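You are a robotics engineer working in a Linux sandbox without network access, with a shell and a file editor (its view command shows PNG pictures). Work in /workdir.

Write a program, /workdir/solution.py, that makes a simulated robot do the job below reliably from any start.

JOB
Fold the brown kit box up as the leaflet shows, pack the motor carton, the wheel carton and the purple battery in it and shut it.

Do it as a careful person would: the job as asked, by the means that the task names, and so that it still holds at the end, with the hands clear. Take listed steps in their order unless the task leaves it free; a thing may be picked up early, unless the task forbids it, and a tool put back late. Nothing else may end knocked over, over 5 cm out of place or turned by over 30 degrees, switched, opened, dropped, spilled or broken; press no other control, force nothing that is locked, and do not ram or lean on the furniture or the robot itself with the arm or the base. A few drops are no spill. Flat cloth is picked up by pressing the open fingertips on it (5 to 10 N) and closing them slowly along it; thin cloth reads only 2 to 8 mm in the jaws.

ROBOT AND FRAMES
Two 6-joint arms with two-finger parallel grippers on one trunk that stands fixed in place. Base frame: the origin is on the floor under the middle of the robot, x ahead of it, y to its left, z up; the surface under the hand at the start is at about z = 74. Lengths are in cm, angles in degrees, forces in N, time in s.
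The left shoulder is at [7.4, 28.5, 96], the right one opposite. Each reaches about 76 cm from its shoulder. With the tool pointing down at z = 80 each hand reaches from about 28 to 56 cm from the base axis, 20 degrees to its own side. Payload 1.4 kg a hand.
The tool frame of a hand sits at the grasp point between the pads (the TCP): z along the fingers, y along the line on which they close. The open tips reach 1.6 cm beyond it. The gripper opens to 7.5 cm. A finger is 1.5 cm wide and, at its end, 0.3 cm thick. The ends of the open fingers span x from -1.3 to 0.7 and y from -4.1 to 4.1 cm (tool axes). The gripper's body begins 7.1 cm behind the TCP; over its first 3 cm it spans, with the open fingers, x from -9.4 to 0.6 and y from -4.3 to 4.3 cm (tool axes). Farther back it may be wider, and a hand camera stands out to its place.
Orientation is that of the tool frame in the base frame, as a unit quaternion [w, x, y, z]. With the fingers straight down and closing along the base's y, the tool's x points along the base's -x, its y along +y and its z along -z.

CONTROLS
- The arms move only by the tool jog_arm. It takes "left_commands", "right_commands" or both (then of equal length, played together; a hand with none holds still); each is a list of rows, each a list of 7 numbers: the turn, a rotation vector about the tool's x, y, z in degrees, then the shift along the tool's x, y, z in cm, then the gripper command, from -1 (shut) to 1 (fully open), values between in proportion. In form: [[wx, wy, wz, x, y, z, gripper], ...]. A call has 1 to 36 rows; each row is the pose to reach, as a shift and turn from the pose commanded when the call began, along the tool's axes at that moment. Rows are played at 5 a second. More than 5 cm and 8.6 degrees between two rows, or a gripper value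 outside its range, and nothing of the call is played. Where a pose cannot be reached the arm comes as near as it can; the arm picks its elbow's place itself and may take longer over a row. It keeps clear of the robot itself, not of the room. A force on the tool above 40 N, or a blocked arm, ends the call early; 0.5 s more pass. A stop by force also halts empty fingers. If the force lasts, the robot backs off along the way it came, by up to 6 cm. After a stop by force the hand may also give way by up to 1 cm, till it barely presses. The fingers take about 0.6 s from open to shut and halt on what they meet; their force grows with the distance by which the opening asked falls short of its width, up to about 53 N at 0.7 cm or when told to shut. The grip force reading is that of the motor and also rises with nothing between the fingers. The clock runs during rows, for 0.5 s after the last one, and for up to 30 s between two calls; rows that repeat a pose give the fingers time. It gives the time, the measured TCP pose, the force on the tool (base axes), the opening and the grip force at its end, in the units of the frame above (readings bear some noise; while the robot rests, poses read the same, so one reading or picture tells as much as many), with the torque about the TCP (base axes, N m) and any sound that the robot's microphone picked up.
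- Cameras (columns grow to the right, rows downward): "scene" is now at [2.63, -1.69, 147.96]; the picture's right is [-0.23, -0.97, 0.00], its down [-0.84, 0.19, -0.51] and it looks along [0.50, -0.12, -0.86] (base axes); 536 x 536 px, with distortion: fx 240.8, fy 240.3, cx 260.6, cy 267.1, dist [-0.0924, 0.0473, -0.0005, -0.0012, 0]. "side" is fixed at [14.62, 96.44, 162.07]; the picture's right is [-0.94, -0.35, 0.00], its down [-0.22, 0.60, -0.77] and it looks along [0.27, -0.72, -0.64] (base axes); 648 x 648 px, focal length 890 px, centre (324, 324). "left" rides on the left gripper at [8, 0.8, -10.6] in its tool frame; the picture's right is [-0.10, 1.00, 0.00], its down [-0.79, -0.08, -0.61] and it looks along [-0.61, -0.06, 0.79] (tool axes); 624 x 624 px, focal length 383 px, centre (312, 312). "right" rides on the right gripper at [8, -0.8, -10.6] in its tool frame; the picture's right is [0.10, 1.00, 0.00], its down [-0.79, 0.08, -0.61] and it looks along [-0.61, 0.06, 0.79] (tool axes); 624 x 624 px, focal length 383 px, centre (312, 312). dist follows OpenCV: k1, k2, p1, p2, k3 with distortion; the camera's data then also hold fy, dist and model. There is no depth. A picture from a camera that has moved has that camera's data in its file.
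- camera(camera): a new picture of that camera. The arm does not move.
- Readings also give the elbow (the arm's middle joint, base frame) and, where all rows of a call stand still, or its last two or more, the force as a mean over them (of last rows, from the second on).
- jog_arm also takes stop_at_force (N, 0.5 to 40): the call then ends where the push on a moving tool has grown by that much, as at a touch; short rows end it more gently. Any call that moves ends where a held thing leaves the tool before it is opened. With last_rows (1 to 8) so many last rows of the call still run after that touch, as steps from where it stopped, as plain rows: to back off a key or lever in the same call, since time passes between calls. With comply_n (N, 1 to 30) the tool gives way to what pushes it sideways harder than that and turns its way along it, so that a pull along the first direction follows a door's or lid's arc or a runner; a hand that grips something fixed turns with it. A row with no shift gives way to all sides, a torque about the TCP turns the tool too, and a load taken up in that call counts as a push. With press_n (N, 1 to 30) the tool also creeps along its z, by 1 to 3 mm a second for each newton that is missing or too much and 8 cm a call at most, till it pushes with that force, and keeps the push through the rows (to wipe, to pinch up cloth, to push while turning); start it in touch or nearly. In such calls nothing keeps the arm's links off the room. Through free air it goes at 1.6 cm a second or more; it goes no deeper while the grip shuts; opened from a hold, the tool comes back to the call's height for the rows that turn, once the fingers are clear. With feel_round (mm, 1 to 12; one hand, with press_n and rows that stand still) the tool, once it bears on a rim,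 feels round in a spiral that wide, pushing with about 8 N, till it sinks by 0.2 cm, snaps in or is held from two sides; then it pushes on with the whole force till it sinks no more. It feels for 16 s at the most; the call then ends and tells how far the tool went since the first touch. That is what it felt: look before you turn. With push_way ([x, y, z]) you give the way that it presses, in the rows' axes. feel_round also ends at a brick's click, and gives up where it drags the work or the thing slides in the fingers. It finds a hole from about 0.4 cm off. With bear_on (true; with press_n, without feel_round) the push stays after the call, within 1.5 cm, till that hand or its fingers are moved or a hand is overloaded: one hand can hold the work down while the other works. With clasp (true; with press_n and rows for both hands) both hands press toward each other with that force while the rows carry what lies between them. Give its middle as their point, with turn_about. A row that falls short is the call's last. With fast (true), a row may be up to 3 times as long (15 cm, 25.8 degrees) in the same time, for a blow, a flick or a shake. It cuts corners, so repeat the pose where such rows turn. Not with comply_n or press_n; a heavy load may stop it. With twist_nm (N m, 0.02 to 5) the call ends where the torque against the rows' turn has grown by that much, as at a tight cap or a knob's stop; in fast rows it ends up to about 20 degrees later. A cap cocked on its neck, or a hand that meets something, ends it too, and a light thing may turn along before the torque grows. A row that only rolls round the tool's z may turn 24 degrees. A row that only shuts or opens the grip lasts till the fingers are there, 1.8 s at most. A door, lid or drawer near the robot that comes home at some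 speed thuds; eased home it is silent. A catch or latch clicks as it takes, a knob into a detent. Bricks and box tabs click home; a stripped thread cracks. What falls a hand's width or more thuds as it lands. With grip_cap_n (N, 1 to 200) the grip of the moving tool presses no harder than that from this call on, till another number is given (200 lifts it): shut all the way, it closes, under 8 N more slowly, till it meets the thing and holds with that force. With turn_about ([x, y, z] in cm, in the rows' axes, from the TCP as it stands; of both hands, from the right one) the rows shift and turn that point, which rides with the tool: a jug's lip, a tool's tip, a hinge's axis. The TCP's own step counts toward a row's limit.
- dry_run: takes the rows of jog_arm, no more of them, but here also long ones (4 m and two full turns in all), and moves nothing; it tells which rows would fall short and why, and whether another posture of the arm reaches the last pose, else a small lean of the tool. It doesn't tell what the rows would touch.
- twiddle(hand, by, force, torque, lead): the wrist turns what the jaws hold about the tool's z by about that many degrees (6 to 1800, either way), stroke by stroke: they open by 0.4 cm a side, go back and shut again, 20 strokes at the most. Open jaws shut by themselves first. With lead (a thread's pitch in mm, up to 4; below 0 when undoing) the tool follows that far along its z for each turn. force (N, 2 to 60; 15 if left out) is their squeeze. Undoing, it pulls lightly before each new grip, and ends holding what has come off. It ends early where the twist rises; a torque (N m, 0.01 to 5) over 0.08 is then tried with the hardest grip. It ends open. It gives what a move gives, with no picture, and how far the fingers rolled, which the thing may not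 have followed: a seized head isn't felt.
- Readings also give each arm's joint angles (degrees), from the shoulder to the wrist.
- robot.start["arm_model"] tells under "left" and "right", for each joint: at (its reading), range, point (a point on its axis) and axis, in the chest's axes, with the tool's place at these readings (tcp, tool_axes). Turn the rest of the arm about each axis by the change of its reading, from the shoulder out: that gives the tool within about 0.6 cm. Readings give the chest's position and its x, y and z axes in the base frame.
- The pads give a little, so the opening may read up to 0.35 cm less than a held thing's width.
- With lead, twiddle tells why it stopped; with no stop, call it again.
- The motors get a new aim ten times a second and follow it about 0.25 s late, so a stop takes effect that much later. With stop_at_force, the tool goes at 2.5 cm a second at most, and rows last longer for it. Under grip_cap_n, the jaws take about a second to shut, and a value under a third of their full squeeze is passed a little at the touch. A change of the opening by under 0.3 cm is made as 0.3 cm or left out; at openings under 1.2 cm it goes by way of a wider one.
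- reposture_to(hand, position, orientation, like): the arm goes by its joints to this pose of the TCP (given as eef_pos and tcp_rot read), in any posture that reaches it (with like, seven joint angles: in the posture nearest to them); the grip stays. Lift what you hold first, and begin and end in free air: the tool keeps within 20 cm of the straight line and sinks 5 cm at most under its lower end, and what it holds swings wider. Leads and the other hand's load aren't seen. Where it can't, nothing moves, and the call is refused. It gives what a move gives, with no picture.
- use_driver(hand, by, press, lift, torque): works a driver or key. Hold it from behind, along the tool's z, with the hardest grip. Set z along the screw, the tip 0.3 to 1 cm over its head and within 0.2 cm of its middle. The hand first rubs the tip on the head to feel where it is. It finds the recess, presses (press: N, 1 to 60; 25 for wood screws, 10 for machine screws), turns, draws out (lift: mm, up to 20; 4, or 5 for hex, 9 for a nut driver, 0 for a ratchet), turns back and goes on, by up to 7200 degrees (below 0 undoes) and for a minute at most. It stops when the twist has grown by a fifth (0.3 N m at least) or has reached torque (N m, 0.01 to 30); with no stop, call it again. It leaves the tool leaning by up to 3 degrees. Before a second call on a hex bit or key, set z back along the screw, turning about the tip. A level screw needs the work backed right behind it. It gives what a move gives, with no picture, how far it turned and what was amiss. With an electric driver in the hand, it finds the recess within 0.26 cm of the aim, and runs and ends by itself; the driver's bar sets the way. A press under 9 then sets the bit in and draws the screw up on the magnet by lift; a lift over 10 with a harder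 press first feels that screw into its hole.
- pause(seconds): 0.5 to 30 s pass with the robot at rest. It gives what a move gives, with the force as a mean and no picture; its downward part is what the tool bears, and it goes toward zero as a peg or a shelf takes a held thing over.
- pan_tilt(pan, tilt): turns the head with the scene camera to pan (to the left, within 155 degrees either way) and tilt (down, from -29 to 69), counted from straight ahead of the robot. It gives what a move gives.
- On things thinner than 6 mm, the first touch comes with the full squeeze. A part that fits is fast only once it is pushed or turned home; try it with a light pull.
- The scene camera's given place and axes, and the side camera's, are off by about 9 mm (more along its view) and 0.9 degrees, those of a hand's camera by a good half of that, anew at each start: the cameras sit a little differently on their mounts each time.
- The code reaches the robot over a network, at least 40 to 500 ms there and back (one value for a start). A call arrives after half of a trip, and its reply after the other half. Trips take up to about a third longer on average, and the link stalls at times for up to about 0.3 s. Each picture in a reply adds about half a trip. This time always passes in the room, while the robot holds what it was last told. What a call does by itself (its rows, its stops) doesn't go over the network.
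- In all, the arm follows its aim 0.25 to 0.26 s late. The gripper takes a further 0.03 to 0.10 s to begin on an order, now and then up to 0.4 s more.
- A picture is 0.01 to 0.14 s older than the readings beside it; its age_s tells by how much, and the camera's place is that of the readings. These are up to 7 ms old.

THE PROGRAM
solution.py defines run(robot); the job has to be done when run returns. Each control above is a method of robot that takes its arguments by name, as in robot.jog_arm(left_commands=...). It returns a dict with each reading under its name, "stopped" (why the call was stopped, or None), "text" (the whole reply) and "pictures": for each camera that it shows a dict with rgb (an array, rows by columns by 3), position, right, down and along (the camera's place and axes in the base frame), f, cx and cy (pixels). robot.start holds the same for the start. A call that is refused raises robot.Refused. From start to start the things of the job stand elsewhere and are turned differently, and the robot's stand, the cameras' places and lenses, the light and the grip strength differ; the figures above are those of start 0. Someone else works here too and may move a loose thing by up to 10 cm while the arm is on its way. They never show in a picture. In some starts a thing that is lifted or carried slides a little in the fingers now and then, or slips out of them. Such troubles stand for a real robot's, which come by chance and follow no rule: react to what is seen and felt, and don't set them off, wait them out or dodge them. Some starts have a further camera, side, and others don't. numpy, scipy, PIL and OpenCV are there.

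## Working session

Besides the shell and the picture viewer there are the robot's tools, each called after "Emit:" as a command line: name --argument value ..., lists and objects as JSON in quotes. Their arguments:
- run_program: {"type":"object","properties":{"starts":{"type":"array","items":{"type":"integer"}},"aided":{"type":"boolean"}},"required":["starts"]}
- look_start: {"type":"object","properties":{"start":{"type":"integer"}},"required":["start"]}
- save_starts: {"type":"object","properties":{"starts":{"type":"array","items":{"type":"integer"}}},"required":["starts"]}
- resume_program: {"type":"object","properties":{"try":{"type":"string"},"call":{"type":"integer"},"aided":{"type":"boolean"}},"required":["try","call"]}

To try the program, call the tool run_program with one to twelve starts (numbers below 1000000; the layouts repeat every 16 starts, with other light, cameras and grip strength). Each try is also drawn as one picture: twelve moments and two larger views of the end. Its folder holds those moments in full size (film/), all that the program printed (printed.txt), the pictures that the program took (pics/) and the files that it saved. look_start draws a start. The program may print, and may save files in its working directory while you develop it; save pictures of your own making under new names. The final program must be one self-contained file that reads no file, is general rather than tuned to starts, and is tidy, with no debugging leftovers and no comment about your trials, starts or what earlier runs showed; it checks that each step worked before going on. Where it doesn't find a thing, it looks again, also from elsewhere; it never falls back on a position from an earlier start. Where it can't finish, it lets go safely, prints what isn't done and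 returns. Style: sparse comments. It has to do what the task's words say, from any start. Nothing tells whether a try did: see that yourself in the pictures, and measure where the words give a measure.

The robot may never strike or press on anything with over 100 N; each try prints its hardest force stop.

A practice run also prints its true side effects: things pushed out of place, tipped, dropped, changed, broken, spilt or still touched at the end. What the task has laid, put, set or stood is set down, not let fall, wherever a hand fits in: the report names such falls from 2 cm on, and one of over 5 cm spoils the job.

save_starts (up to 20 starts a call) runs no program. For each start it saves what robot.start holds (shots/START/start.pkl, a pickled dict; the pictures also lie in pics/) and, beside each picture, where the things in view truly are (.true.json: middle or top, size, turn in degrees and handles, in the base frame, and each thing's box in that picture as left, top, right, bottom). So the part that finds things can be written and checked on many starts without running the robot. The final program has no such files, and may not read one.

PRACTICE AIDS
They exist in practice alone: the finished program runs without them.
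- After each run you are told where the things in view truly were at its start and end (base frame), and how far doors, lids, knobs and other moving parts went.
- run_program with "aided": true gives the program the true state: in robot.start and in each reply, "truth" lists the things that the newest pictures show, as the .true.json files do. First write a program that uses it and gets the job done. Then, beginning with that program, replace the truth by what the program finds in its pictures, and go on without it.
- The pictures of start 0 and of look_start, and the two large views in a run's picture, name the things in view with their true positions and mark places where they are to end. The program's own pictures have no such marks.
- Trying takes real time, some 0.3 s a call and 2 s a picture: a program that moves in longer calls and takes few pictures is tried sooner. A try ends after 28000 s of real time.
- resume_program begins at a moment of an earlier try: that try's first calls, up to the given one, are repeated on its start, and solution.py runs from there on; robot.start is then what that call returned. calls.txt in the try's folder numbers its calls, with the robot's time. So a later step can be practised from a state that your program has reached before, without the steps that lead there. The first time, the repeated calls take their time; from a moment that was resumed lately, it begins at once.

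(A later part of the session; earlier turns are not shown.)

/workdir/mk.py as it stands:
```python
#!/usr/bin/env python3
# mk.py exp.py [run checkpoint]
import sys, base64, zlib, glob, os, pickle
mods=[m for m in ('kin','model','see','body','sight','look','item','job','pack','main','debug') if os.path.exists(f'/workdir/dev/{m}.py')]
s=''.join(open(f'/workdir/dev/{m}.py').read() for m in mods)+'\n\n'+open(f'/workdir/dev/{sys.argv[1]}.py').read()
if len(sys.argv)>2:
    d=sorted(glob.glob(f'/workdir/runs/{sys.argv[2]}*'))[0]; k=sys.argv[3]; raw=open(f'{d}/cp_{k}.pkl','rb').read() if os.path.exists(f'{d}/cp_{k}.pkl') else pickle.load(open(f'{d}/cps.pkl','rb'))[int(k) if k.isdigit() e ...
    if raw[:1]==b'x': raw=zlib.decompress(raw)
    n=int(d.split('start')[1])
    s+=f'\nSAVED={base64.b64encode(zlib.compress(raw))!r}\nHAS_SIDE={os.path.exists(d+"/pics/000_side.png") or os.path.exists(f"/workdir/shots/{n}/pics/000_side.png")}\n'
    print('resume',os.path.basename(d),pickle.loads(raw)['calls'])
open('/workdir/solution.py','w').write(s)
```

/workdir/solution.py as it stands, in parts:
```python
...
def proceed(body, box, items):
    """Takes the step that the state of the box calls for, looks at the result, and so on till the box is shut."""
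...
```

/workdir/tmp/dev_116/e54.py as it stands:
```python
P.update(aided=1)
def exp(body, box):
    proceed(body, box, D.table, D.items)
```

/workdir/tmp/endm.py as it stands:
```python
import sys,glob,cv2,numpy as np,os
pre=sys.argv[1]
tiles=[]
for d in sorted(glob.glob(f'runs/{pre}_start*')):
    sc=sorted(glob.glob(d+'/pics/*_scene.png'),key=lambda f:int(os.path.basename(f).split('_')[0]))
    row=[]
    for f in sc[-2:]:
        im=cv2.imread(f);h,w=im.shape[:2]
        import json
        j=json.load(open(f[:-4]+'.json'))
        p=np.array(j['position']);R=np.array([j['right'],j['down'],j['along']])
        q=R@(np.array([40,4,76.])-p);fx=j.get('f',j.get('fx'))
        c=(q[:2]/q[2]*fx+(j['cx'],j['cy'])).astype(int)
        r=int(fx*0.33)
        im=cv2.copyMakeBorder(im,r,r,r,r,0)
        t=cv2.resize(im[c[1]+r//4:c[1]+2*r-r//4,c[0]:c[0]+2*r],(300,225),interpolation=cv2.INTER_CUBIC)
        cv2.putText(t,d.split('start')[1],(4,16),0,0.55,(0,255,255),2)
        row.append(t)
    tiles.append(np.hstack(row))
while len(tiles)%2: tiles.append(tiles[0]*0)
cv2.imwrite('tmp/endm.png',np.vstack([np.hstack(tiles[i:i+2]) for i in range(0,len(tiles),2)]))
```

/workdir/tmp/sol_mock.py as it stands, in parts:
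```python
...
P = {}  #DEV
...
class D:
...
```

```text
truly, at the end (base frame, cm): brown kit box middle [39.7, 8.5, 74.1], turned -3.0 degrees; motor carton middle [43.1, 8.9, 75.8], turned -93.0 degrees; brown kit box inside top [39.7, 8.7, 74.3], turned -3.0 degrees; wheel carton middle [36.4, 11.6, 75.5], turned -93.0 degrees; purple battery middle [33.5, 5.5, 75.1], turned -92.0 degrees; brown kit box wall top middle [39.3, 0.2, 79.0], turned to 81.9 degrees (shut 90.0, open 0.0); brown kit box left front ear middle [33.1, 0.5, 76.6], turned to 89.6 degrees (shut 90.0, open 0.0); brown kit box lid flap middle [39.3, 1.0, 77.0], turned to 87.1 degrees (shut 90.0, open 0.0); brown kit box front wall middle [39.3, -0.2, 76.6], turned to 89.5 degrees (shut 90.0, open 0.0); brown kit box inner wall middle [39.3, 0.5, 76.7], turned to 97.2 degrees (shut 90.0, open 0.0); brown kit box left back ear middle [33.6, 17.1, 76.6], turned to 89.4 degrees (shut 90.0, open 0.0); brown kit box back wall middle [40.1, 17.3, 76.6], turned to 87.4 degrees (shut 90.0, open 0.0); brown kit box lid middle [39.7, 9.2, 79.0], turned to 92.5 degrees (shut 90.0, open 0.0); brown kit box right front ear middle [45.5, -0.1, 76.6], turned to 89.6 degrees (shut 90.0, open 0.0); brown kit box left lid wing middle [31.2, 9.3, 77.1], turned to 94.5 degrees (shut 90.0, open 0.0); brown kit box left side middle [30.5, 8.9, 76.6], turned to 89.6 degrees (shut 90.0, open 0.0)
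truly, parts that move: brown kit box front wall turns from 90 (shut) to 0 (open) degrees: -0 at the start, -0.1 to 90.6 on the way, 89.5 at the end; brown kit box left side turns from 90 (shut) to 0 (open) degrees: 0 at the start, 0 to 147.8 on the way, 89.6 at the end; brown kit box wall top turns from 90 (shut) to 0 (open) degrees: -0 at the start, -0 to 97.9 on the way, 81.9 at the end; brown kit box right side turns from 90 (shut) to 0 (open) degrees: 0 at the start, 0 to 150.7 on the way, 89.8 at the end; brown kit box back wall turns from 90 (shut) to 0 (open) degrees: -0 at the start, -0.1 to 90.5 on the way, 87.4 at the end; brown kit box left front ear turns from 90 (shut) to 0 (open) degrees: -0 at the start, -27.8 to 169.5 on the way, 89.6 at the end; brown kit box inner wall turns from 90 (shut) to 0 (open) degrees: 0 at the start, 0 to 109.9 on the way, 97.2 at the end; brown kit box right front ear turns from 90 (shut) to 0 (open) degrees: -0 at the start, -39 to 172 on the way, 89.6 at the end
the box is folded, packed and shut

start 1045: the program ran to its end; ended at 1271 s after 538 calls; force stops 0; side effects: none; picture: runs/174_start1045/film.png
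truly, at the start (base frame, cm): brown kit box middle [51.5, 9.0, 74.1], turned 26.0 degrees; motor carton middle [52.6, -17.8, 75.9], turned 80.0 degrees; brown kit box inside top [51.4, 9.2, 74.3], turned 26.0 degrees; wheel carton middle [59.9, -19.4, 75.6], turned 80.0 degrees; purple battery middle [67.3, -21.0, 75.2], turned 75.0 degrees; brown kit box left back ear middle [36.3, 13.9, 74.1], turned to 0.0 degrees (shut 90.0, open 0.0); brown kit box left front ear middle [45.9, -6.1, 74.1], turned to -0.0 degrees (shut 90.0, open 0.0); brown kit box left lid wing middle [32.4, 24.2, 74.1], turned to 0.0 degrees (shut 90.0, open 0.0); brown kit box left side middle [41.0, 4.0, 74.1], turned to 0.0 degrees (shut 90.0, open 0.0); brown kit box back wall middle [46.7, 19.0, 74.1], turned to -0.0 degrees (shut 90.0, open 0.0); brown kit box lid middle [42.1, 28.5, 74.1], turned to 0.0 degrees (shut 90.0, open 0.0); brown kit box front wall middle [56.3, -1.0, 74.1], turned to -0.0 degrees (shut 90.0, open 0.0); brown kit box wall top middle [57.5, -3.5, 74.1], turned to -0.0 degrees (shut 90.0, open 0.0); brown kit box inner wall middle [58.6, -5.9, 74.1], turned to 0.0 degrees (shut 90.0, open 0.0); blue parts tray middle [59.9, -19.4, 74.6], turned 78.0 degrees; brown kit box lid flap middle [37.7, 37.6, 74.1], turned to 0.0 degrees (shut 90.0, open 0.0)
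truly, at the end (base frame, cm): brown kit box middle [42.6, 9.2, 74.1], turned 1.0 degrees; motor carton middle [45.9, 9.6, 75.8], turned 91.0 degrees; brown kit box inside top [42.6, 9.4, 74.3], turned 1.0 degrees; wheel carton middle [38.9, 11.7, 75.5], turned -179.0 degrees; purple battery middle [36.4, 6.1, 75.1], turned 90.0 degrees; brown kit box wall top middle [42.7, 0.8, 79.0], turned to 81.6 degrees (shut 90.0, open 0.0); brown kit box left front ear middle [36.5, 0.7, 76.6], turned to 89.6 degrees (shut 90.0, open 0.0); brown kit box front wall middle [42.7, 0.5, 76.6], turned to 89.5 degrees (shut 90.0, open 0.0); brown kit box inner wall middle [42.7, 1.2, 76.7], turned to 97.5 degrees (shut 90.0, open 0.0); brown kit box lid flap middle [42.7, 1.7, 76.5], turned to 85.5 degrees (shut 90.0, open 0.0); brown kit box left back ear middle [36.0, 17.4, 76.6], turned to 90.1 degrees (shut 90.0, open 0.0); brown kit box back wall middle [42.4, 18.0, 76.6], turned to 87.6 degrees (shut 90.0, open 0.0); brown kit box right front ear middle [49.0, 1.0, 76.6], turned to 89.6 degrees (shut 90.0, open 0.0); brown kit box lid middle [42.6, 9.9, 78.7], turned to 94.2 degrees (shut 90.0, open 0.0); brown kit box left side middle [33.4, 9.0, 76.6], turned to 89.6 degrees (shut 90.0, open 0.0); brown kit box left lid wing middle [34.0, 9.5, 76.8], turned to 93.2 degrees (shut 90.0, open 0.0)
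truly, parts that move: brown kit box left back ear turns from 90 (shut) to 0 (open) degrees: 0 at the start, -29.2 to 169.3 on the way, 90.1 at the end; brown kit box left front ear turns from 90 (shut) to 0 (open) degrees: -0 at the start, -28.6 to 169 on the way, 89.6 at the end; brown kit box left lid wing turns from 90 (shut) to 0 (open) degrees: 0 at the start, 0 to 169.6 on the way, 93.2 at the end; brown kit box left side turns from 90 (shut) to 0 (open) degrees: 0 at the start, 0 to 148.3 on the way, 89.6 at the end; brown kit box back wall turns from 90 (shut) to 0 (open) degrees: -0 at the start, -2.2 to 90.5 on the way, 87.6 at the end; brown kit box lid turns from 90 (shut) to 0 (open) degrees: 0 at the start, -0.9 to 94.3 on the way, 94.2 at the end; brown kit box front wall turns from 90 (shut) to 0 (open) degrees: -0 at the start, -0.2 to 90.6 on the way, 89.5 at the end; brown kit box wall top turns from 90 (shut) to 0 (open) degrees: -0 at the start, -0 to 97.5 on the way, 81.6 at the end
pack purple battery: a finger has come down on something
the box is folded, packed and shut

start 1046: the program ran to its end; ended at 1361 s after 545 calls; force stops 0; side effects: none; picture: runs/174_start1046/film.png
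truly, at the start (base frame, cm): brown kit box middle [48.2, 13.8, 74.1], turned 9.0 degrees; motor carton middle [59.6, -24.6, 75.9], turned -139.0 degrees; brown kit box inside top [48.1, 13.9, 74.3], turned 9.0 degrees; wheel carton middle [55.0, -18.7, 75.6], turned -139.0 degrees; purple battery middle [50.3, -12.9, 75.2], turned -144.0 degrees; brown kit box left side middle [36.7, 12.0, 74.1], turned to 0.0 degrees (shut 90.0, open 0.0); brown kit box left front ear middle [38.4, 0.9, 74.1], turned to -0.0 degrees (shut 90.0, open 0.0); brown kit box left back ear middle [35.1, 22.9, 74.1], turned to 0.0 degrees (shut 90.0, open 0.0); brown kit box front wall middle [49.8, 2.8, 74.1], turned to -0.0 degrees (shut 90.0, open 0.0); brown kit box wall top middle [50.2, 0.1, 74.1], turned to -0.0 degrees (shut 90.0, open 0.0); blue parts tray middle [55.0, -18.7, 74.6], turned -141.0 degrees; brown kit box back wall middle [46.5, 24.7, 74.1], turned to -0.0 degrees (shut 90.0, open 0.0); brown kit box inner wall middle [50.6, -2.6, 74.1], turned to 0.0 degrees (shut 90.0, open 0.0); brown kit box left lid wing middle [34.4, 33.9, 74.1], turned to 0.0 degrees (shut 90.0, open 0.0); brown kit box right side middle [59.6, 15.5, 74.1], turned to 0.0 degrees (shut 90.0, open 0.0); brown kit box lid middle [44.9, 35.1, 74.1], turned to 0.0 degrees (shut 90.0, open 0.0)
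truly, at the end (base frame, cm): brown kit box middle [43.0, 8.0, 74.1], turned -1.0 degrees; motor carton middle [46.2, 8.3, 75.8], turned -90.0 degrees; brown kit box inside top [43.0, 8.2, 74.3], turned -1.0 degrees; wheel carton middle [39.3, 10.6, 75.5], turned -1.0 degrees; purple battery middle [39.2, 4.4, 75.1], turned -91.0 degrees; brown kit box wall top middle [42.9, -0.3, 79.0], turned to 82.6 degrees (shut 90.0, open 0.0); brown kit box left front ear middle [36.6, -0.2, 76.6], turned to 89.6 degrees (shut 90.0, open 0.0); brown kit box front wall middle [42.8, -0.6, 76.6], turned to 89.4 degrees (shut 90.0, open 0.0); brown kit box lid flap middle [42.9, 0.5, 77.0], turned to 87.1 degrees (shut 90.0, open 0.0); brown kit box inner wall middle [42.9, 0.1, 76.7], turned to 96.4 degrees (shut 90.0, open 0.0); brown kit box left back ear middle [36.7, 16.5, 76.6], turned to 89.6 degrees (shut 90.0, open 0.0); brown kit box back wall middle [43.1, 16.8, 76.6], turned to 87.4 degrees (shut 90.0, open 0.0); brown kit box lid middle [43.0, 8.8, 79.0], turned to 92.5 degrees (shut 90.0, open 0.0); brown kit box right front ear middle [49.1, -0.4, 76.6], turned to 89.6 degrees (shut 90.0, open 0.0); brown kit box left lid wing middle [34.5, 8.6, 77.1], turned to 95.1 degrees (shut 90.0, open 0.0); brown kit box left side middle [33.8, 8.2, 76.6], turned to 89.6 degrees (shut 90.0, open 0.0)
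truly, parts that move: brown kit box left side turns from 90 (shut) to 0 (open) degrees: 0 at the start, 0 to 149.1 on the way, 89.6 at the end; brown kit box left front ear turns from 90 (shut) to 0 (open) degrees: -0 at the start, -32 to 171.3 on the way, 89.6 at the end; brown kit box left back ear turns from 90 (shut) to 0 (open) degrees: 0 at the start, -32.6 to 169.9 on the way, 89.6 at the end; brown kit box front wall turns from 90 (shut) to 0 (open) degrees: -0 at the start, -0.1 to 90.6 on the way, 89.4 at the end; brown kit box wall top turns from 90 (shut) to 0 (open) degrees: -0 at the start, -0 to 97.8 on the way, 82.6 at the end; brown kit box back wall turns from 90 (shut) to 0 (open) degrees: -0 at the start, -0.1 to 90.6 on the way, 87.4 at the end; brown kit box inner wall turns from 90 (shut) to 0 (open) degrees: 0 at the start, 0 to 109.2 on the way, 96.4 at the end; brown kit box left lid wing turns from 90 (shut) to 0 (open) degrees: 0 at the start, 0 to 171.5 on the way, 95.1 at the end
the box is folded, packed and shut

start 1047: the program ran to its end; ended at 1232 s after 475 calls; force stops 1, the hardest at 40 N; side effects: none; picture: runs/174_start1047/film.png
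truly, at the start (base frame, cm): brown kit box middle [40.4, 7.0, 74.1], turned -10.0 degrees; motor carton middle [48.2, -26.7, 75.9], turned -36.0 degrees; brown kit box inside top [40.4, 7.2, 74.3], turned -10.0 degrees; wheel carton middle [43.6, -32.7, 75.6], turned -36.0 degrees; purple battery middle [39.0, -38.6, 75.2], turned -41.0 degrees; brown kit box left front ear middle [27.0, -2.1, 74.1], turned to -0.0 degrees (shut 90.0, open 0.0); brown kit box left side middle [29.0, 9.0, 74.1], turned to 0.0 degrees (shut 90.0, open 0.0); blue parts tray middle [43.6, -32.7, 74.6], turned -38.0 degrees; brown kit box front wall middle [38.4, -3.9, 74.1], turned to -0.0 degrees (shut 90.0, open 0.0); brown kit box wall top middle [38.0, -6.6, 74.1], turned to -0.0 degrees (shut 90.0, open 0.0); brown kit box inner wall middle [37.5, -9.2, 74.1], turned to 0.0 degrees (shut 90.0, open 0.0); brown kit box left back ear middle [30.9, 19.9, 74.1], turned to 0.0 degrees (shut 90.0, open 0.0); brown kit box back wall middle [42.3, 17.9, 74.1], turned to -0.0 degrees (shut 90.0, open 0.0); brown kit box right front ear middle [49.8, -6.0, 74.1], turned to -0.0 degrees (shut 90.0, open 0.0); brown kit box right side middle [51.8, 5.0, 74.1], turned to 0.0 degrees (shut 90.0, open 0.0); brown kit box left lid wing middle [33.7, 30.5, 74.1], turned to 0.0 degrees (shut 90.0, open 0.0)
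truly, at the end (base frame, cm): brown kit box middle [39.6, 9.4, 74.1], turned -2.0 degrees; motor carton middle [43.2, 9.5, 75.8], turned 88.0 degrees; brown kit box inside top [39.6, 9.6, 74.3], turned -2.0 degrees; wheel carton middle [35.8, 12.5, 75.5], turned -1.0 degrees; purple battery middle [36.1, 6.2, 75.1], turned -2.0 degrees; brown kit box wall top middle [39.4, 1.0, 79.0], turned to 81.3 degrees (shut 90.0, open 0.0); brown kit box left front ear middle [33.2, 1.2, 76.6], turned to 89.6 degrees (shut 90.0, open 0.0); brown kit box lid flap middle [39.4, 1.9, 77.1], turned to 87.3 degrees (shut 90.0, open 0.0); brown kit box front wall middle [39.4, 0.7, 76.6], turned to 89.5 degrees (shut 90.0, open 0.0); brown kit box inner wall middle [39.4, 1.4, 76.7], turned to 97.7 degrees (shut 90.0, open 0.0); brown kit box left back ear middle [33.4, 17.9, 76.6], turned to 90.0 degrees (shut 90.0, open 0.0); brown kit box back wall middle [39.9, 18.2, 76.6], turned to 87.4 degrees (shut 90.0, open 0.0); brown kit box lid middle [39.7, 10.1, 79.0], turned to 92.3 degrees (shut 90.0, open 0.0); brown kit box left lid wing middle [31.1, 10.0, 77.1], turned to 94.4 degrees (shut 90.0, open 0.0); brown kit box right front ear middle [45.7, 0.9, 76.6], turned to 89.6 degrees (shut 90.0, open 0.0); brown kit box left side middle [30.5, 9.6, 76.6], turned to 89.6 degrees (shut 90.0, open 0.0)
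truly, parts that move: brown kit box left front ear turns from 90 (shut) to 0 (open) degrees: -0 at the start, -28.3 to 171.8 on the way, 89.6 at the end; brown kit box left side turns from 90 (shut) to 0 (open) degrees: 0 at the start, 0 to 148.3 on the way, 89.6 at the end; brown kit box front wall turns from 90 (shut) to 0 (open) degrees: -0 at the start, -0.1 to 90.6 on the way, 89.5 at the end; brown kit box wall top turns from 90 (shut) to 0 (open) degrees: -0 at the start, -0 to 97.6 on the way, 81.3 at the end; brown kit box inner wall turns from 90 (shut) to 0 (open) degrees: 0 at the start, 0 to 111.2 on the way, 97.7 at the end; brown kit box left back ear turns from 90 (shut) to 0 (open) degrees: 0 at the start, -28.9 to 170.2 on the way, 90 at the end; brown kit box back wall turns from 90 (shut) to 0 (open) degrees: -0 at the start, -0.1 to 90.6 on the way, 87.4 at the end; brown kit box right front ear turns from 90 (shut) to 0 (open) degrees: -0 at the start, -36.8 to 172 on the way, 89.6 at the end
roll front: stopped in row 10 (right hand): the force on the tool passed its limit at 40 N (the readings are from after the stop); the commanded pose is now the measured one
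the box is folded, packed and shut

start 1048: the program ran to its end; ended at 1183 s after 506 calls; force stops 0; side effects: none; picture: runs/174_start1048/film.png
truly, at the start (base frame, cm): brown kit box middle [34.3, 9.9, 74.1], turned 4.0 degrees; motor carton middle [51.2, -14.2, 75.9], turned -49.0 degrees; brown kit box inside top [34.3, 10.0, 74.3], turned 4.0 degrees; wheel carton middle [45.4, -18.9, 75.6], turned -49.0 degrees; purple battery middle [39.5, -23.6, 75.2], turned -54.0 degrees; blue parts tray middle [45.4, -18.9, 74.6], turned -51.0 degrees; brown kit box left side middle [22.7, 9.1, 74.1], turned to 0.0 degrees (shut 90.0, open 0.0); brown kit box inner wall middle [35.3, -6.6, 74.1], turned to 0.0 degrees (shut 90.0, open 0.0); brown kit box left front ear middle [23.5, -2.1, 74.1], turned to -0.0 degrees (shut 90.0, open 0.0); brown kit box front wall middle [35.0, -1.2, 74.1], turned to -0.0 degrees (shut 90.0, open 0.0); brown kit box wall top middle [35.2, -3.9, 74.1], turned to -0.0 degrees (shut 90.0, open 0.0); brown kit box left back ear middle [22.0, 20.1, 74.1], turned to 0.0 degrees (shut 90.0, open 0.0); brown kit box back wall middle [33.6, 20.9, 74.1], turned to -0.0 degrees (shut 90.0, open 0.0); brown kit box right side middle [45.8, 10.6, 74.1], turned to 0.0 degrees (shut 90.0, open 0.0); brown kit box right front ear middle [46.5, -0.6, 74.1], turned to -0.0 degrees (shut 90.0, open 0.0); brown kit box right back ear middle [45.1, 21.6, 74.1], turned to 0.0 degrees (shut 90.0, open 0.0)
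truly, at the end (base frame, cm): brown kit box middle [37.8, 10.2, 74.1], turned -1.0 degrees; motor carton middle [41.5, 10.1, 75.8], turned 89.0 degrees; brown kit box inside top [37.8, 10.3, 74.3], turned -1.0 degrees; wheel carton middle [34.3, 13.0, 75.5], turned 0.0 degrees; purple battery middle [34.2, 6.8, 75.1], turned 90.0 degrees; brown kit box wall top middle [37.7, 1.8, 79.0], turned to 80.3 degrees (shut 90.0, open 0.0); brown kit box left front ear middle [31.5, 1.9, 76.6], turned to 89.6 degrees (shut 90.0, open 0.0); brown kit box front wall middle [37.7, 1.5, 76.6], turned to 89.5 degrees (shut 90.0, open 0.0); brown kit box inner wall middle [37.7, 2.2, 76.7], turned to 98.7 degrees (shut 90.0, open 0.0); brown kit box lid flap middle [37.7, 2.6, 76.8], turned to 86.6 degrees (shut 90.0, open 0.0); brown kit box left back ear middle [31.5, 18.6, 76.6], turned to 89.9 degrees (shut 90.0, open 0.0); brown kit box back wall middle [38.0, 18.9, 76.6], turned to 87.5 degrees (shut 90.0, open 0.0); brown kit box lid middle [37.9, 10.9, 78.9], turned to 93.1 degrees (shut 90.0, open 0.0); brown kit box left lid wing middle [29.3, 10.7, 77.0], turned to 93.6 degrees (shut 90.0, open 0.0); brown kit box left side middle [28.7, 10.3, 76.6], turned to 89.6 degrees (shut 90.0, open 0.0); brown kit box right front ear middle [44.0, 1.7, 76.6], turned to 89.6 degrees (shut 90.0, open 0.0)
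truly, parts that move: brown kit box left side turns from 90 (shut) to 0 (open) degrees: 0 at the start, 0 to 148.9 on the way, 89.6 at the end; brown kit box inner wall turns from 90 (shut) to 0 (open) degrees: 0 at the start, 0 to 110.2 on the way, 98.7 at the end; brown kit box left front ear turns from 90 (shut) to 0 (open) degrees: -0 at the start, -31.3 to 171.8 on the way, 89.6 at the end; brown kit box front wall turns from 90 (shut) to 0 (open) degrees: -0 at the start, -0.1 to 90.6 on the way, 89.5 at the end; brown kit box wall top turns from 90 (shut) to 0 (open) degrees: -0 at the start, -0 to 97.9 on the way, 80.3 at the end; brown kit box left back ear turns from 90 (shut) to 0 (open) degrees: 0 at the start, -31.9 to 170 on the way, 89.9 at the end; brown kit box back wall turns from 90 (shut) to 0 (open) degrees: -0 at the start, -2 to 90.5 on the way, 87.5 at the end; brown kit box right side turns from 90 (shut) to 0 (open) degrees: 0 at the start, 0 to 148.9 on the way, 89.6 at the end
the box is folded, packed and shut

start 1049: the program ran to its end; ended at 1254 s after 469 calls; force stops 0; side effects: none; picture: runs/174_start1049/film.png
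truly, at the start (base frame, cm): brown kit box middle [32.0, 17.7, 74.1], turned 15.0 degrees; motor carton middle [36.7, -10.0, 75.9], turned 21.0 degrees; brown kit box inside top [31.9, 17.9, 74.3], turned 15.0 degrees; wheel carton middle [39.2, -17.1, 75.6], turned 21.0 degrees; purple battery middle [41.8, -24.1, 75.2], turned 16.0 degrees; brown kit box front wall middle [34.8, 7.0, 74.1], turned to -0.0 degrees (shut 90.0, open 0.0); brown kit box wall top middle [35.5, 4.4, 74.1], turned to -0.0 degrees (shut 90.0, open 0.0); brown kit box left side middle [20.8, 14.7, 74.1], turned to 0.0 degrees (shut 90.0, open 0.0); brown kit box left front ear middle [23.7, 3.9, 74.1], turned to -0.0 degrees (shut 90.0, open 0.0); blue parts tray middle [39.2, -17.1, 74.6], turned 19.0 degrees; brown kit box inner wall middle [36.2, 1.8, 74.1], turned to 0.0 degrees (shut 90.0, open 0.0); brown kit box right side middle [43.1, 20.7, 74.1], turned to 0.0 degrees (shut 90.0, open 0.0); brown kit box right front ear middle [46.0, 9.8, 74.1], turned to -0.0 degrees (shut 90.0, open 0.0); brown kit box back wall middle [29.1, 28.4, 74.1], turned to -0.0 degrees (shut 90.0, open 0.0); brown kit box left back ear middle [18.0, 25.4, 74.1], turned to 0.0 degrees (shut 90.0, open 0.0); brown kit box right back ear middle [40.3, 31.3, 74.1], turned to 0.0 degrees (shut 90.0, open 0.0)
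truly, at the end (base frame, cm): brown kit box middle [38.1, 9.1, 74.1], turned -2.0 degrees; motor carton middle [41.5, 9.4, 75.8], turned -2.0 degrees; brown kit box inside top [38.1, 9.3, 74.3], turned -2.0 degrees; wheel carton middle [34.2, 11.8, 75.5], turned 88.0 degrees; purple battery middle [31.9, 5.9, 75.1], turned 89.0 degrees; brown kit box wall top middle [37.9, 0.7, 79.0], turned to 84.2 degrees (shut 90.0, open 0.0); brown kit box left front ear middle [31.6, 0.9, 76.6], turned to 89.6 degrees (shut 90.0, open 0.0); brown kit box front wall middle [37.9, 0.4, 76.6], turned to 89.4 degrees (shut 90.0, open 0.0); brown kit box inner wall middle [37.9, 1.1, 76.7], turned to 94.9 degrees (shut 90.0, open 0.0); brown kit box lid flap middle [37.9, 1.6, 76.7], turned to 86.2 degrees (shut 90.0, open 0.0); brown kit box left back ear middle [31.9, 17.6, 76.6], turned to 90.4 degrees (shut 90.0, open 0.0); brown kit box back wall middle [38.4, 17.9, 76.6], turned to 87.5 degrees (shut 90.0, open 0.0); brown kit box lid middle [38.2, 9.8, 78.8], turned to 93.5 degrees (shut 90.0, open 0.0); brown kit box right front ear middle [44.1, 0.6, 76.6], turned to 89.6 degrees (shut 90.0, open 0.0); brown kit box left lid wing middle [29.6, 9.8, 76.9], turned to 95.2 degrees (shut 90.0, open 0.0); brown kit box left side middle [29.0, 9.4, 76.6], turned to 89.6 degrees (shut 90.0, open 0.0)
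truly, parts that move: brown kit box front wall turns from 90 (shut) to 0 (open) degrees: -0 at the start, -0.1 to 90.6 on the way, 89.4 at the end; brown kit box wall top turns from 90 (shut) to 0 (open) degrees: -0 at the start, -0 to 97.7 on the way, 84.2 at the end; brown kit box left side turns from 90 (shut) to 0 (open) degrees: 0 at the start, 0 to 148.8 on the way, 89.6 at the end; brown kit box left front ear turns from 90 (shut) to 0 (open) degrees: -0 at the start, -30.8 to 166.2 on the way, 89.6 at the end; brown kit box inner wall turns from 90 (shut) to 0 (open) degrees: 0 at the start, 0 to 102.5 on the way, 94.9 at the end; brown kit box right side turns from 90 (shut) to 0 (open) degrees: 0 at the start, 0 to 148.3 on the way, 89.6 at the end; brown kit box right front ear turns from 90 (shut) to 0 (open) degrees: -0 at the start, -28.5 to 172 on the way, 89.6 at the end; brown kit box back wall turns from 90 (shut) to 0 (open) degrees: -0 at the start, -0.2 to 90.6 on the way, 87.5 at the end
not done: packing the purple battery

start 1053: the program ran to its end; ended at 1222 s after 457 calls; force stops 0; side effects: none; picture: runs/174_start1053/film.png
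truly, at the start (base frame, cm): brown kit box middle [31.2, 11.1, 74.1], turned 12.0 degrees; motor carton middle [24.3, -20.2, 75.9], turned 25.0 degrees; brown kit box inside top [31.2, 11.3, 74.3], turned 12.0 degrees; wheel carton middle [27.2, -27.1, 75.6], turned 25.0 degrees; purple battery middle [30.2, -34.0, 75.2], turned 20.0 degrees; blue parts tray middle [27.2, -27.1, 74.6], turned 23.0 degrees; brown kit box front wall middle [33.5, 0.3, 74.1], turned to -0.0 degrees (shut 90.0, open 0.0); brown kit box left front ear middle [22.3, -2.2, 74.1], turned to -0.0 degrees (shut 90.0, open 0.0); brown kit box wall top middle [34.1, -2.4, 74.1], turned to -0.0 degrees (shut 90.0, open 0.0); brown kit box left side middle [19.9, 8.8, 74.1], turned to 0.0 degrees (shut 90.0, open 0.0); brown kit box inner wall middle [34.6, -5.0, 74.1], turned to 0.0 degrees (shut 90.0, open 0.0); brown kit box right front ear middle [44.9, 2.5, 74.1], turned to -0.0 degrees (shut 90.0, open 0.0); brown kit box right side middle [42.6, 13.5, 74.1], turned to 0.0 degrees (shut 90.0, open 0.0); brown kit box left back ear middle [17.7, 19.5, 74.1], turned to 0.0 degrees (shut 90.0, open 0.0); brown kit box back wall middle [29.0, 22.0, 74.1], turned to -0.0 degrees (shut 90.0, open 0.0); brown kit box right back ear middle [40.3, 24.3, 74.1], turned to 0.0 degrees (shut 90.0, open 0.0)
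truly, at the end (base frame, cm): brown kit box middle [39.3, 9.2, 74.1], turned -1.0 degrees; motor carton middle [42.7, 9.5, 75.8], turned -1.0 degrees; brown kit box inside top [39.3, 9.3, 74.3], turned -1.0 degrees; wheel carton middle [35.5, 11.9, 75.5], turned 178.0 degrees; purple battery middle [34.9, 6.2, 75.1], turned 178.0 degrees; brown kit box wall top middle [39.1, 0.8, 79.0], turned to 83.1 degrees (shut 90.0, open 0.0); brown kit box left front ear middle [32.9, 1.0, 76.6], turned to 89.6 degrees (shut 90.0, open 0.0); brown kit box front wall middle [39.1, 0.5, 76.6], turned to 89.4 degrees (shut 90.0, open 0.0); brown kit box lid flap middle [39.1, 1.6, 77.0], turned to 86.9 degrees (shut 90.0, open 0.0); brown kit box inner wall middle [39.1, 1.2, 76.7], turned to 96.0 degrees (shut 90.0, open 0.0); brown kit box left back ear middle [33.0, 17.7, 76.6], turned to 89.4 degrees (shut 90.0, open 0.0); brown kit box back wall middle [39.5, 17.9, 76.6], turned to 87.4 degrees (shut 90.0, open 0.0); brown kit box lid middle [39.3, 9.9, 78.9], turned to 92.7 degrees (shut 90.0, open 0.0); brown kit box left lid wing middle [30.8, 9.8, 77.1], turned to 95.1 degrees (shut 90.0, open 0.0); brown kit box left side middle [30.2, 9.4, 76.6], turned to 89.6 degrees (shut 90.0, open 0.0); brown kit box right front ear middle [45.4, 0.7, 76.6], turned to 89.6 degrees (shut 90.0, open 0.0)
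truly, parts that move: brown kit box front wall turns from 90 (shut) to 0 (open) degrees: -0 at the start, -0.2 to 90.6 on the way, 89.4 at the end; brown kit box left front ear turns from 90 (shut) to 0 (open) degrees: -0 at the start, -27.8 to 168.5 on the way, 89.6 at the end; brown kit box wall top turns from 90 (shut) to 0 (open) degrees: -0 at the start, -0 to 97.6 on the way, 83.1 at the end; brown kit box left side turns from 90 (shut) to 0 (open) degrees: 0 at the start, 0 to 148 on the way, 89.6 at the end; brown kit box inner wall turns from 90 (shut) to 0 (open) degrees: 0 at the start, 0 to 110.5 on the way, 96 at the end; brown kit box right front ear turns from 90 (shut) to 0 (open) degrees: -0 at the start, -37.5 to 172 on the way, 89.6 at the end; brown kit box right side turns from 90 (shut) to 0 (open) degrees: 0 at the start, 0 to 150.3 on the way, 89.7 at the end; brown kit box left back ear turns from 90 (shut) to 0 (open) degrees: 0 at the start, -27.8 to 170.2 on the way, 89.4 at the end
the box is folded, packed and shut
```

```bash
cd /workdir && python3 tmp/endm.py 174; sed -n '/^class Item/,$p' dev/item.py | head -150; ls runs/174_start1047; grep -n -i "stop" runs/174_start1047/calls.txt | head
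```

```text
class Item:
    """A thing to pack: its length, width and height as it lies, the middle of its underside, and its turn."""
    def __init__(self, name):
        self.name, self.size, self.foot, self.yaw, self.laid = name, V(*ITEMS[name]), None, 0.0, False

    def __str__(self):
        return self.name

    def corners(self):
        return self.foot + CUBE * self.size @ rot(Z, self.yaw).T

    def top(self):
        return self.foot + CUBE_TOP * self.size @ rot(Z, self.yaw).T

    def packed(self, box):
        """Whether it was set down in the box, clear of where wings and flap go; after some tries it is enough that it
        lies inside."""
        lenient = box.tries['pack ' + self.name] > 3
        if self.foot is None or self.size[2] > HEADROOM:
            return False
        return (self.laid or lenient) and (abs(box.local(self.corners())[:, :2] - (0, 0.4)) < V(7.9, 7) + lenient).all()

    def patch(self, view, mask, table):
        """The middle of the largest patch of its colour on the table, if there is one."""
        P = plane(np.arange(table.edge - 2, 76, 0.25), np.arange(table.end - 3, 48, 0.25), TABLE + 2)
        shown = view.sample(mask.astype(np.float32), view.project(P)) * ((P - view.p) @ view.R[:, 2] > 5)
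        dense = cv2.GaussianBlur(shown, (0, 0), 7)
        if dense.max() > 0.05:
            near = P[(shown > 0.3) & (np.linalg.norm(P - P.reshape(-1, 3)[dense.argmax()], axis=2) < 7)]
            return np.percentile(near, (3, 97), axis=0).mean(0) if len(near) else None

    def fit(self, view, table):
        """Fits its outline to what differs from the surroundings in a view: how fully that fills it, its place and its
        size."""
        red, blue, masks = hues(view)
        point = self.patch(view, masks[self.name], table)
        coloured = point is not None
        if not coloured:
            point = self.foot
        if point is None or (point - view.p) @ view.R[:, 2] < 12:
            return 0, None, self.size * 0
        around = lambda r: view.project(V(*point[:2], TABLE) + CUBE * (2 * r, 2 * r, 4))
        low, high = around(6).min(0).astype(int), around(6).max(0).astype(int)
        pixels = np.stack(np.meshgrid(*map(np.arange, low, high)), -1)
        crop = lambda image: view.sample(image.astype(np.float32), pixels)
        bins = tuple(np.clip((crop(c) + 1.6) * 25, 0, 79).astype(int) for c in (red, blue))
        shown = crop(np.ones_like(red) * ~view.blind)
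        ring = shown * (hull(shown.shape, around(3.8) - low) == 0)
        usual = np.zeros((80, 80))
        np.add.at(usual, bins, ring / max(ring.sum(), 1))
        odds = np.clip(np.log(0.004 / (cv2.GaussianBlur(usual, (0, 0), 0.8)[bins] + 1e-9)), -0.8, 0.8) * shown
        odds[crop(sum(masks.values())) > 0] = -1
        own = np.argwhere((cv2.morphologyEx(crop(masks[self.name]), cv2.MORPH_OPEN, np.ones((2, 2))) > 0)
                          & (hull(shown.shape, around(5) - low) > 0))
        if len(own):
            odds[hull(odds.shape, own[:, ::-1]) > 0] = 1

        channels = cv2.GaussianBlur(np.dstack([crop(red), crop(blue), 0.4 * crop(view.grey)]), (0, 0), 1)
        slopes = [s * cv2.erode(shown, np.ones((7, 7)))[..., None] for s in np.gradient(channels, axis=(1, 0))]
        scale = view.K[0, 0] / np.linalg.norm(point - view.p)

        corners = lambda x, size: view.project(V(*x[:2], TABLE + CARD) + CUBE * size @ rot(Z, 20 * x[2]).T) - low
        outline = lambda x, size: (odds * hull(odds.shape, corners(x, size))).sum()
        cover = lambda c: hull(odds.shape, c) + 2 * hull(odds.shape, c[1::2])
        fill = lambda x, size: (odds * cover(corners(x, size))).sum() / max(cover(corners(x, size)).sum(), 1)

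        def cost(x, size):
            c = corners(x, size).astype(np.float32)
            edges = sum(sharpness(slopes, cv2.convexHull(part)[:, 0]) for part in (c, c[1::2].copy()))
            return -(odds * cover(c)).sum() - scale * edges

        def best(*size):
            x, steps = V(*point[:2], 0), [V(0, 0, turn) for turn in np.arange(0, 9, 0.75)]
            for reach in 0.8, 0.3:
                options = lambda x: dict(initial_simplex=x + reach * np.eye(4, 3), xatol=0.04, fatol=np.inf)
                fits = [minimize(cost, start, (size,), 'Nelder-Mead', options=options(start))
                        for start in sorted(x + steps, key=lambda x: cost(x, size))[:3]]
                x = min(fits, key=lambda fit: fit.fun).x
                steps = list(itertools.product(*[np.linspace(-0.7, 0.7, 5)] * 2, np.linspace(-1.2, 1.2, 7)))
            return x, V(*size)
        a, b, c = ITEMS[self.name]
        flat, on_side, on_end = best(a, b, c), best(a, c, b), best(b, c, a)
        found = flat if cost(*flat) <= 0.9 * cost(*on_side) else on_side
        if view.arm and fill(*on_end) > 0.85 and outline(*on_end) > 1.1 * outline(*found):
            found = on_end
        share = fill(*found)
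        return (max(share, 0.05) if coloured else share * (share > 0.5)) * (1 if view.arm else 0.6), *found

    def sight(self, views, table):
        """Takes its place from the view that shows it best, and tells how well that is. A poor view only counts if it
        has moved."""
        fill, x, size = max((self.fit(view, table) for view in views),
                            key=lambda found: (found[2][2] > HEADROOM, found[0]))
        note_item(self, fill, x, size, views)  #DEV
        if fill > 0.4 or fill and (self.foot is None or np.linalg.norm(x[:2] - self.foot[:2]) > 3.5):
            self.foot, self.yaw, self.size = V(*x[:2], TABLE + CARD), 20 * x[2], size
        return fill
calls.txt
film
film.png
pics
printed.txt
solution.py
```

View /workdir/tmp/endm.png

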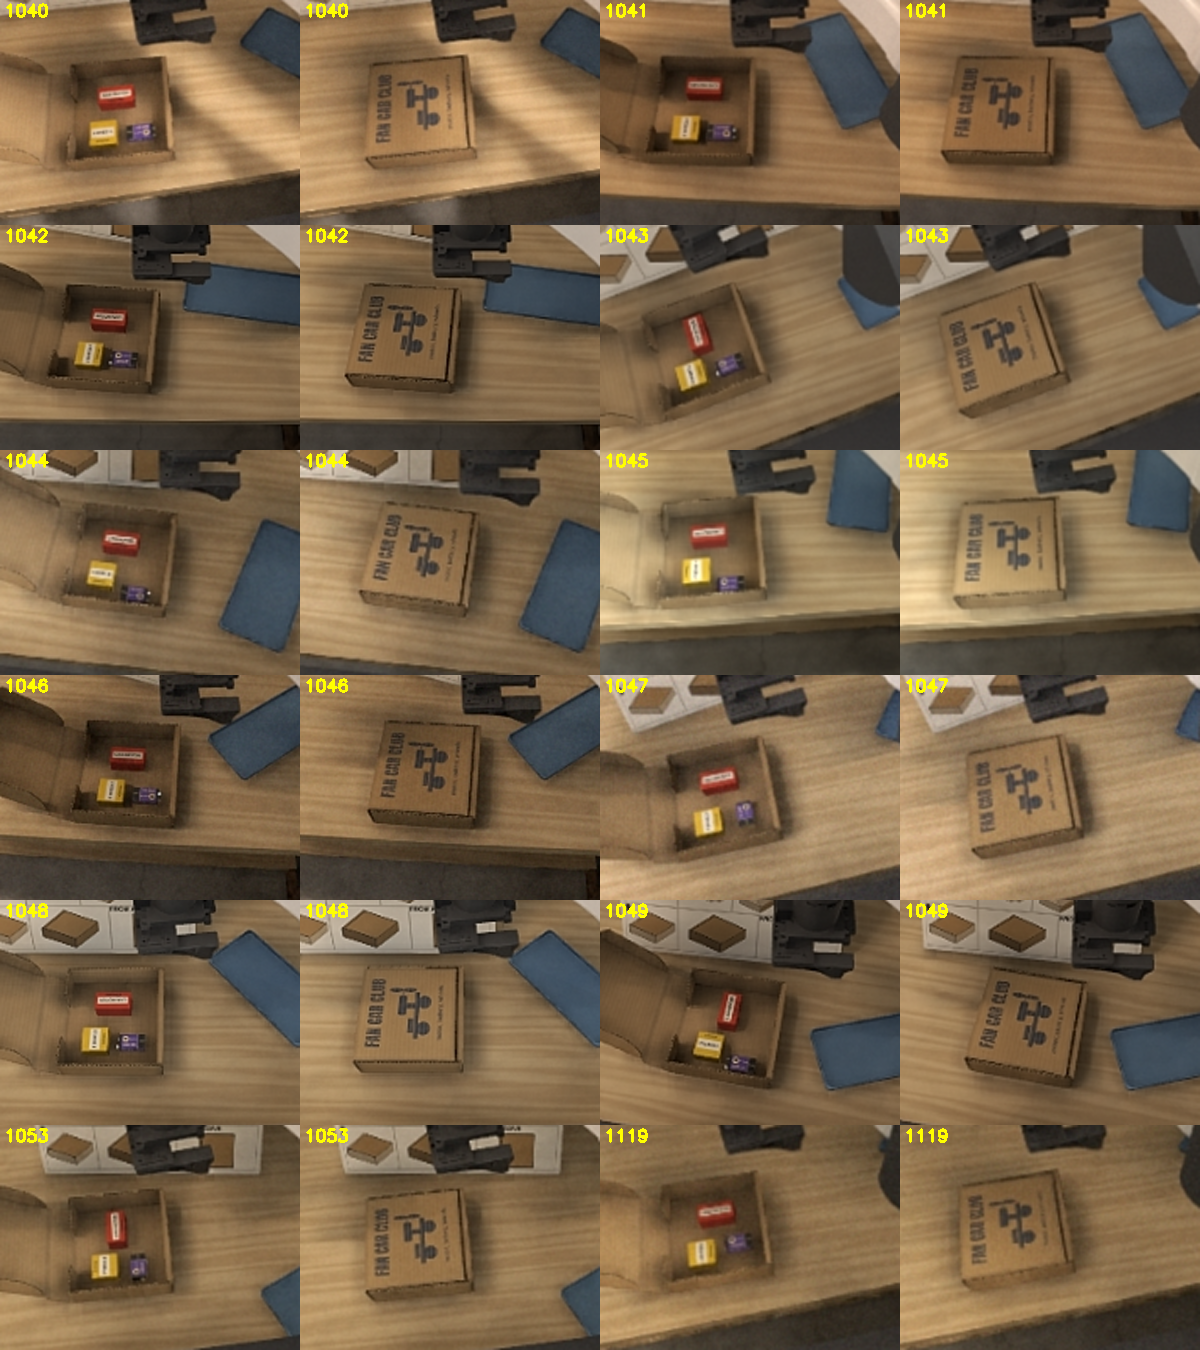

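```bash
cd /workdir && sed -n 170,215p runs/174_start1047/calls.txt | cut -c1-160; sed -n '/^def on_flap/,/^def roll_front/p' dev/job.py; sed -n '/^def lock_front/,/^def /p' dev/job.py
```

```text
170 456.0 s camera
171 456.3 s camera
172 461.8 s jog_arm
173 464.7 s jog_arm
174 466.8 s jog_arm
175 468.1 s jog_arm
176 469.5 s jog_arm
177 470.4 s jog_arm
178 473.3 s jog_arm
179 475.2 s jog_arm
180 480.3 s jog_arm
181 483.6 s jog_arm
182 485.3 s jog_arm
183 488.1 s jog_arm
184 489.4 s jog_arm
185 491.6 s jog_arm
186 491.8 s camera
187 492.1 s camera
188 492.3 s camera
189 494.3 s jog_arm
190 494.5 s camera
191 494.8 s camera
192 499.8 s jog_arm
193 502.5 s jog_arm
194 504.6 s jog_arm
195 506.1 s jog_arm
196 507.6 s jog_arm
197 508.5 s jog_arm
198 511.0 s jog_arm
199 514.0 s jog_arm
200 517.7 s jog_arm
201 519.4 s jog_arm
202 522.9 s jog_arm
203 524.9 s jog_arm
204 528.0 s jog_arm
205 529.3 s jog_arm
206 531.8 s jog_arm
207 532.0 s camera
208 532.2 s camera
209 532.5 s camera
210 534.7 s jog_arm
211 534.9 s camera
212 535.1 s camera
213 543.1 s jog_arm
214 545.6 s jog_arm
215 551.6 s jog_arm
def on_flap(box, wall, top, inner, radius, force=0.0, slope=None, room=None, lean=20):
    """The right hand's inner fingertip on the inner wall; with room, the outer one stands that far from the front
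    wall."""
    c = Crease(box.folded({'front wall': wall, 'wall top': top}), 'inner wall', 0, 4.45)
    front, total = Crease(box, 'front wall', 0, 4.8), wall + top + inner
    R = rot(X, lean) @ tool(V(0.04, 0, -1), -X)
    across = R[:, 1] * np.sign(R[1, 1])
    facing = inner + max(80 - total, 0)
    tip = c.at(inner) - (4.45 - radius) * c.way(facing)
    normal = front.way(wall + 90)
    gap = 0.0 if room is None else np.clip(((tip - front.at(wall)) @ normal + room) / (across @ normal), 0, OPEN)
    along = c.way(facing + 90) if slope is None else Y * cos(slope) + Z * sin(slope)
    return box.aim(tip, R, gap, along * force, V(-0.2, np.sign(R[1, 1]) * (gap / 2 + 0.3 * (total < 160)), 1.6))


def roll_front(body, box):
def lock_front(body, box):
    body.swing(right=astride(box, 9, 4))
    body.go(right=astride(box, 0.8, 4), step=1.2)
    seat_tabs(body, box)


def box_grip(box):
```

```bash
cd /workdir && cp solution.py tmp/final_174.py && cp -r dev dev_bak_174 && sed -n 135,172p runs/174_start1047/calls.txt | awk '{printf "%s:%s:%s ", $1,$2,substr($4,1,3)}'; echo; cat > dev/e78.py <<'EOF'
P.update(stop=('fold back ears',))
def exp(body, box):
    proceed(body, box, D.items)
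EOF
cat dev/e54.py; ./mk.py e78
```

```text
135:362.1:jog 136:364.2:jog 137:365.5:jog 138:367.0:jog 139:367.9:jog 140:372.8:jog 141:403.4:pau 142:408.0:jog 143:410.9:jog 144:412.1:jog 145:415.0:jog 146:415.2:cam 147:415.4:cam 148:415.7:cam 149:417.9:jog 150:418.1:cam 151:418.3:cam 152:424.2:jog 153:426.7:jog 154:429.0:jog 155:430.3:jog 156:431.8:jog 157:432.6:jog 158:434.9:jog 159:436.8:jog 160:441.9:jog 161:445.2:jog 162:446.9:jog 163:449.6:jog 164:450.7:jog 165:453.2:jog 166:453.3:cam 167:453.6:cam 168:453.9:cam 169:455.9:jog 170:456.0:cam 171:456.3:cam 172:461.8:jog 
P.update(aided=1)
def exp(body, box):
    proceed(body, box, D.items)
```

Emit:
run_program --starts '[1047]' --aided true

```text
start 1047: the program ran to its end; ended at 517 s after 212 calls; force stops 0; side effects: none; picture: runs/175_start1047/film.png
truly, at the start (base frame, cm): brown kit box middle [40.4, 7.0, 74.1], turned -10.0 degrees; motor carton middle [48.2, -26.7, 75.9], turned -36.0 degrees; brown kit box inside top [40.4, 7.2, 74.3], turned -10.0 degrees; wheel carton middle [43.6, -32.7, 75.6], turned -36.0 degrees; purple battery middle [39.0, -38.6, 75.2], turned -41.0 degrees; brown kit box left front ear middle [27.0, -2.1, 74.1], turned to -0.0 degrees (shut 90.0, open 0.0); brown kit box left side middle [29.0, 9.0, 74.1], turned to 0.0 degrees (shut 90.0, open 0.0); blue parts tray middle [43.6, -32.7, 74.6], turned -38.0 degrees; brown kit box front wall middle [38.4, -3.9, 74.1], turned to -0.0 degrees (shut 90.0, open 0.0); brown kit box wall top middle [38.0, -6.6, 74.1], turned to -0.0 degrees (shut 90.0, open 0.0); brown kit box inner wall middle [37.5, -9.2, 74.1], turned to 0.0 degrees (shut 90.0, open 0.0); brown kit box left back ear middle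 [30.9, 19.9, 74.1], turned to 0.0 degrees (shut 90.0, open 0.0); brown kit box back wall middle [42.3, 17.9, 74.1], turned to -0.0 degrees (shut 90.0, open 0.0); brown kit box right front ear middle [49.8, -6.0, 74.1], turned to -0.0 degrees (shut 90.0, open 0.0); brown kit box right side middle [51.8, 5.0, 74.1], turned to 0.0 degrees (shut 90.0, open 0.0); brown kit box left lid wing middle [33.7, 30.5, 74.1], turned to 0.0 degrees (shut 90.0, open 0.0)
truly, at the end (base frame, cm): brown kit box middle [39.7, 12.0, 74.1], turned -2.0 degrees; motor carton middle [48.2, -26.7, 75.9], turned -36.0 degrees; brown kit box inside top [39.7, 12.2, 74.3], turned -2.0 degrees; wheel carton middle [43.6, -32.7, 75.6], turned -36.0 degrees; purple battery middle [39.0, -38.6, 75.2], turned -41.0 degrees; brown kit box wall top middle [39.4, 3.6, 79.0], turned to 79.3 degrees (shut 90.0, open 0.0); brown kit box left front ear middle [33.2, 3.9, 76.6], turned to 89.6 degrees (shut 90.0, open 0.0); brown kit box left back ear middle [30.2, 23.3, 76.5], turned to -15.6 degrees (shut 90.0, open 0.0); brown kit box front wall middle [39.4, 3.3, 76.6], turned to 89.5 degrees (shut 90.0, open 0.0); brown kit box inner wall middle [39.4, 4.0, 76.7], turned to 99.7 degrees (shut 90.0, open 0.0); brown kit box left lid wing middle [29.9, 34.3, 74.7], turned to 1.2 degrees (shut 90.0, open 0.0); brown kit box lid middle [40.5, 33.6, 74.6], turned to -1.6 degrees (shut 90.0, open 0.0); brown kit box back wall middle [40.1, 23.1, 74.3], turned to 3.1 degrees (shut 90.0, open 0.0); brown kit box right front ear middle [45.7, 3.4, 76.6], turned to 89.6 degrees (shut 90.0, open 0.0); brown kit box left side middle [30.6, 12.3, 76.6], turned to 89.6 degrees (shut 90.0, open 0.0); brown kit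 box lid flap middle [40.8, 43.7, 74.9], turned to 0.3 degrees (shut 90.0, open 0.0)
truly, parts that move: brown kit box left front ear turns from 90 (shut) to 0 (open) degrees: -0 at the start, -31 to 163.3 on the way, 89.6 at the end; brown kit box left side turns from 90 (shut) to 0 (open) degrees: 0 at the start, 0 to 148.8 on the way, 89.6 at the end; brown kit box front wall turns from 90 (shut) to 0 (open) degrees: -0 at the start, -0.1 to 90.6 on the way, 89.5 at the end; brown kit box wall top turns from 90 (shut) to 0 (open) degrees: -0 at the start, -0 to 98 on the way, 79.3 at the end; brown kit box inner wall turns from 90 (shut) to 0 (open) degrees: 0 at the start, 0 to 109.8 on the way, 99.7 at the end; brown kit box left back ear turns from 90 (shut) to 0 (open) degrees: 0 at the start, -31.6 to 0.3 on the way, -15.6 at the end; brown kit box back wall turns from 90 (shut) to 0 (open) degrees: -0 at the start, -0.1 to 19 on the way, 3.1 at the end; brown kit box right front ear turns from 90 (shut) to 0 (open) degrees: -0 at the start, -30.6 to 172 on the way, 89.6 at the end
```

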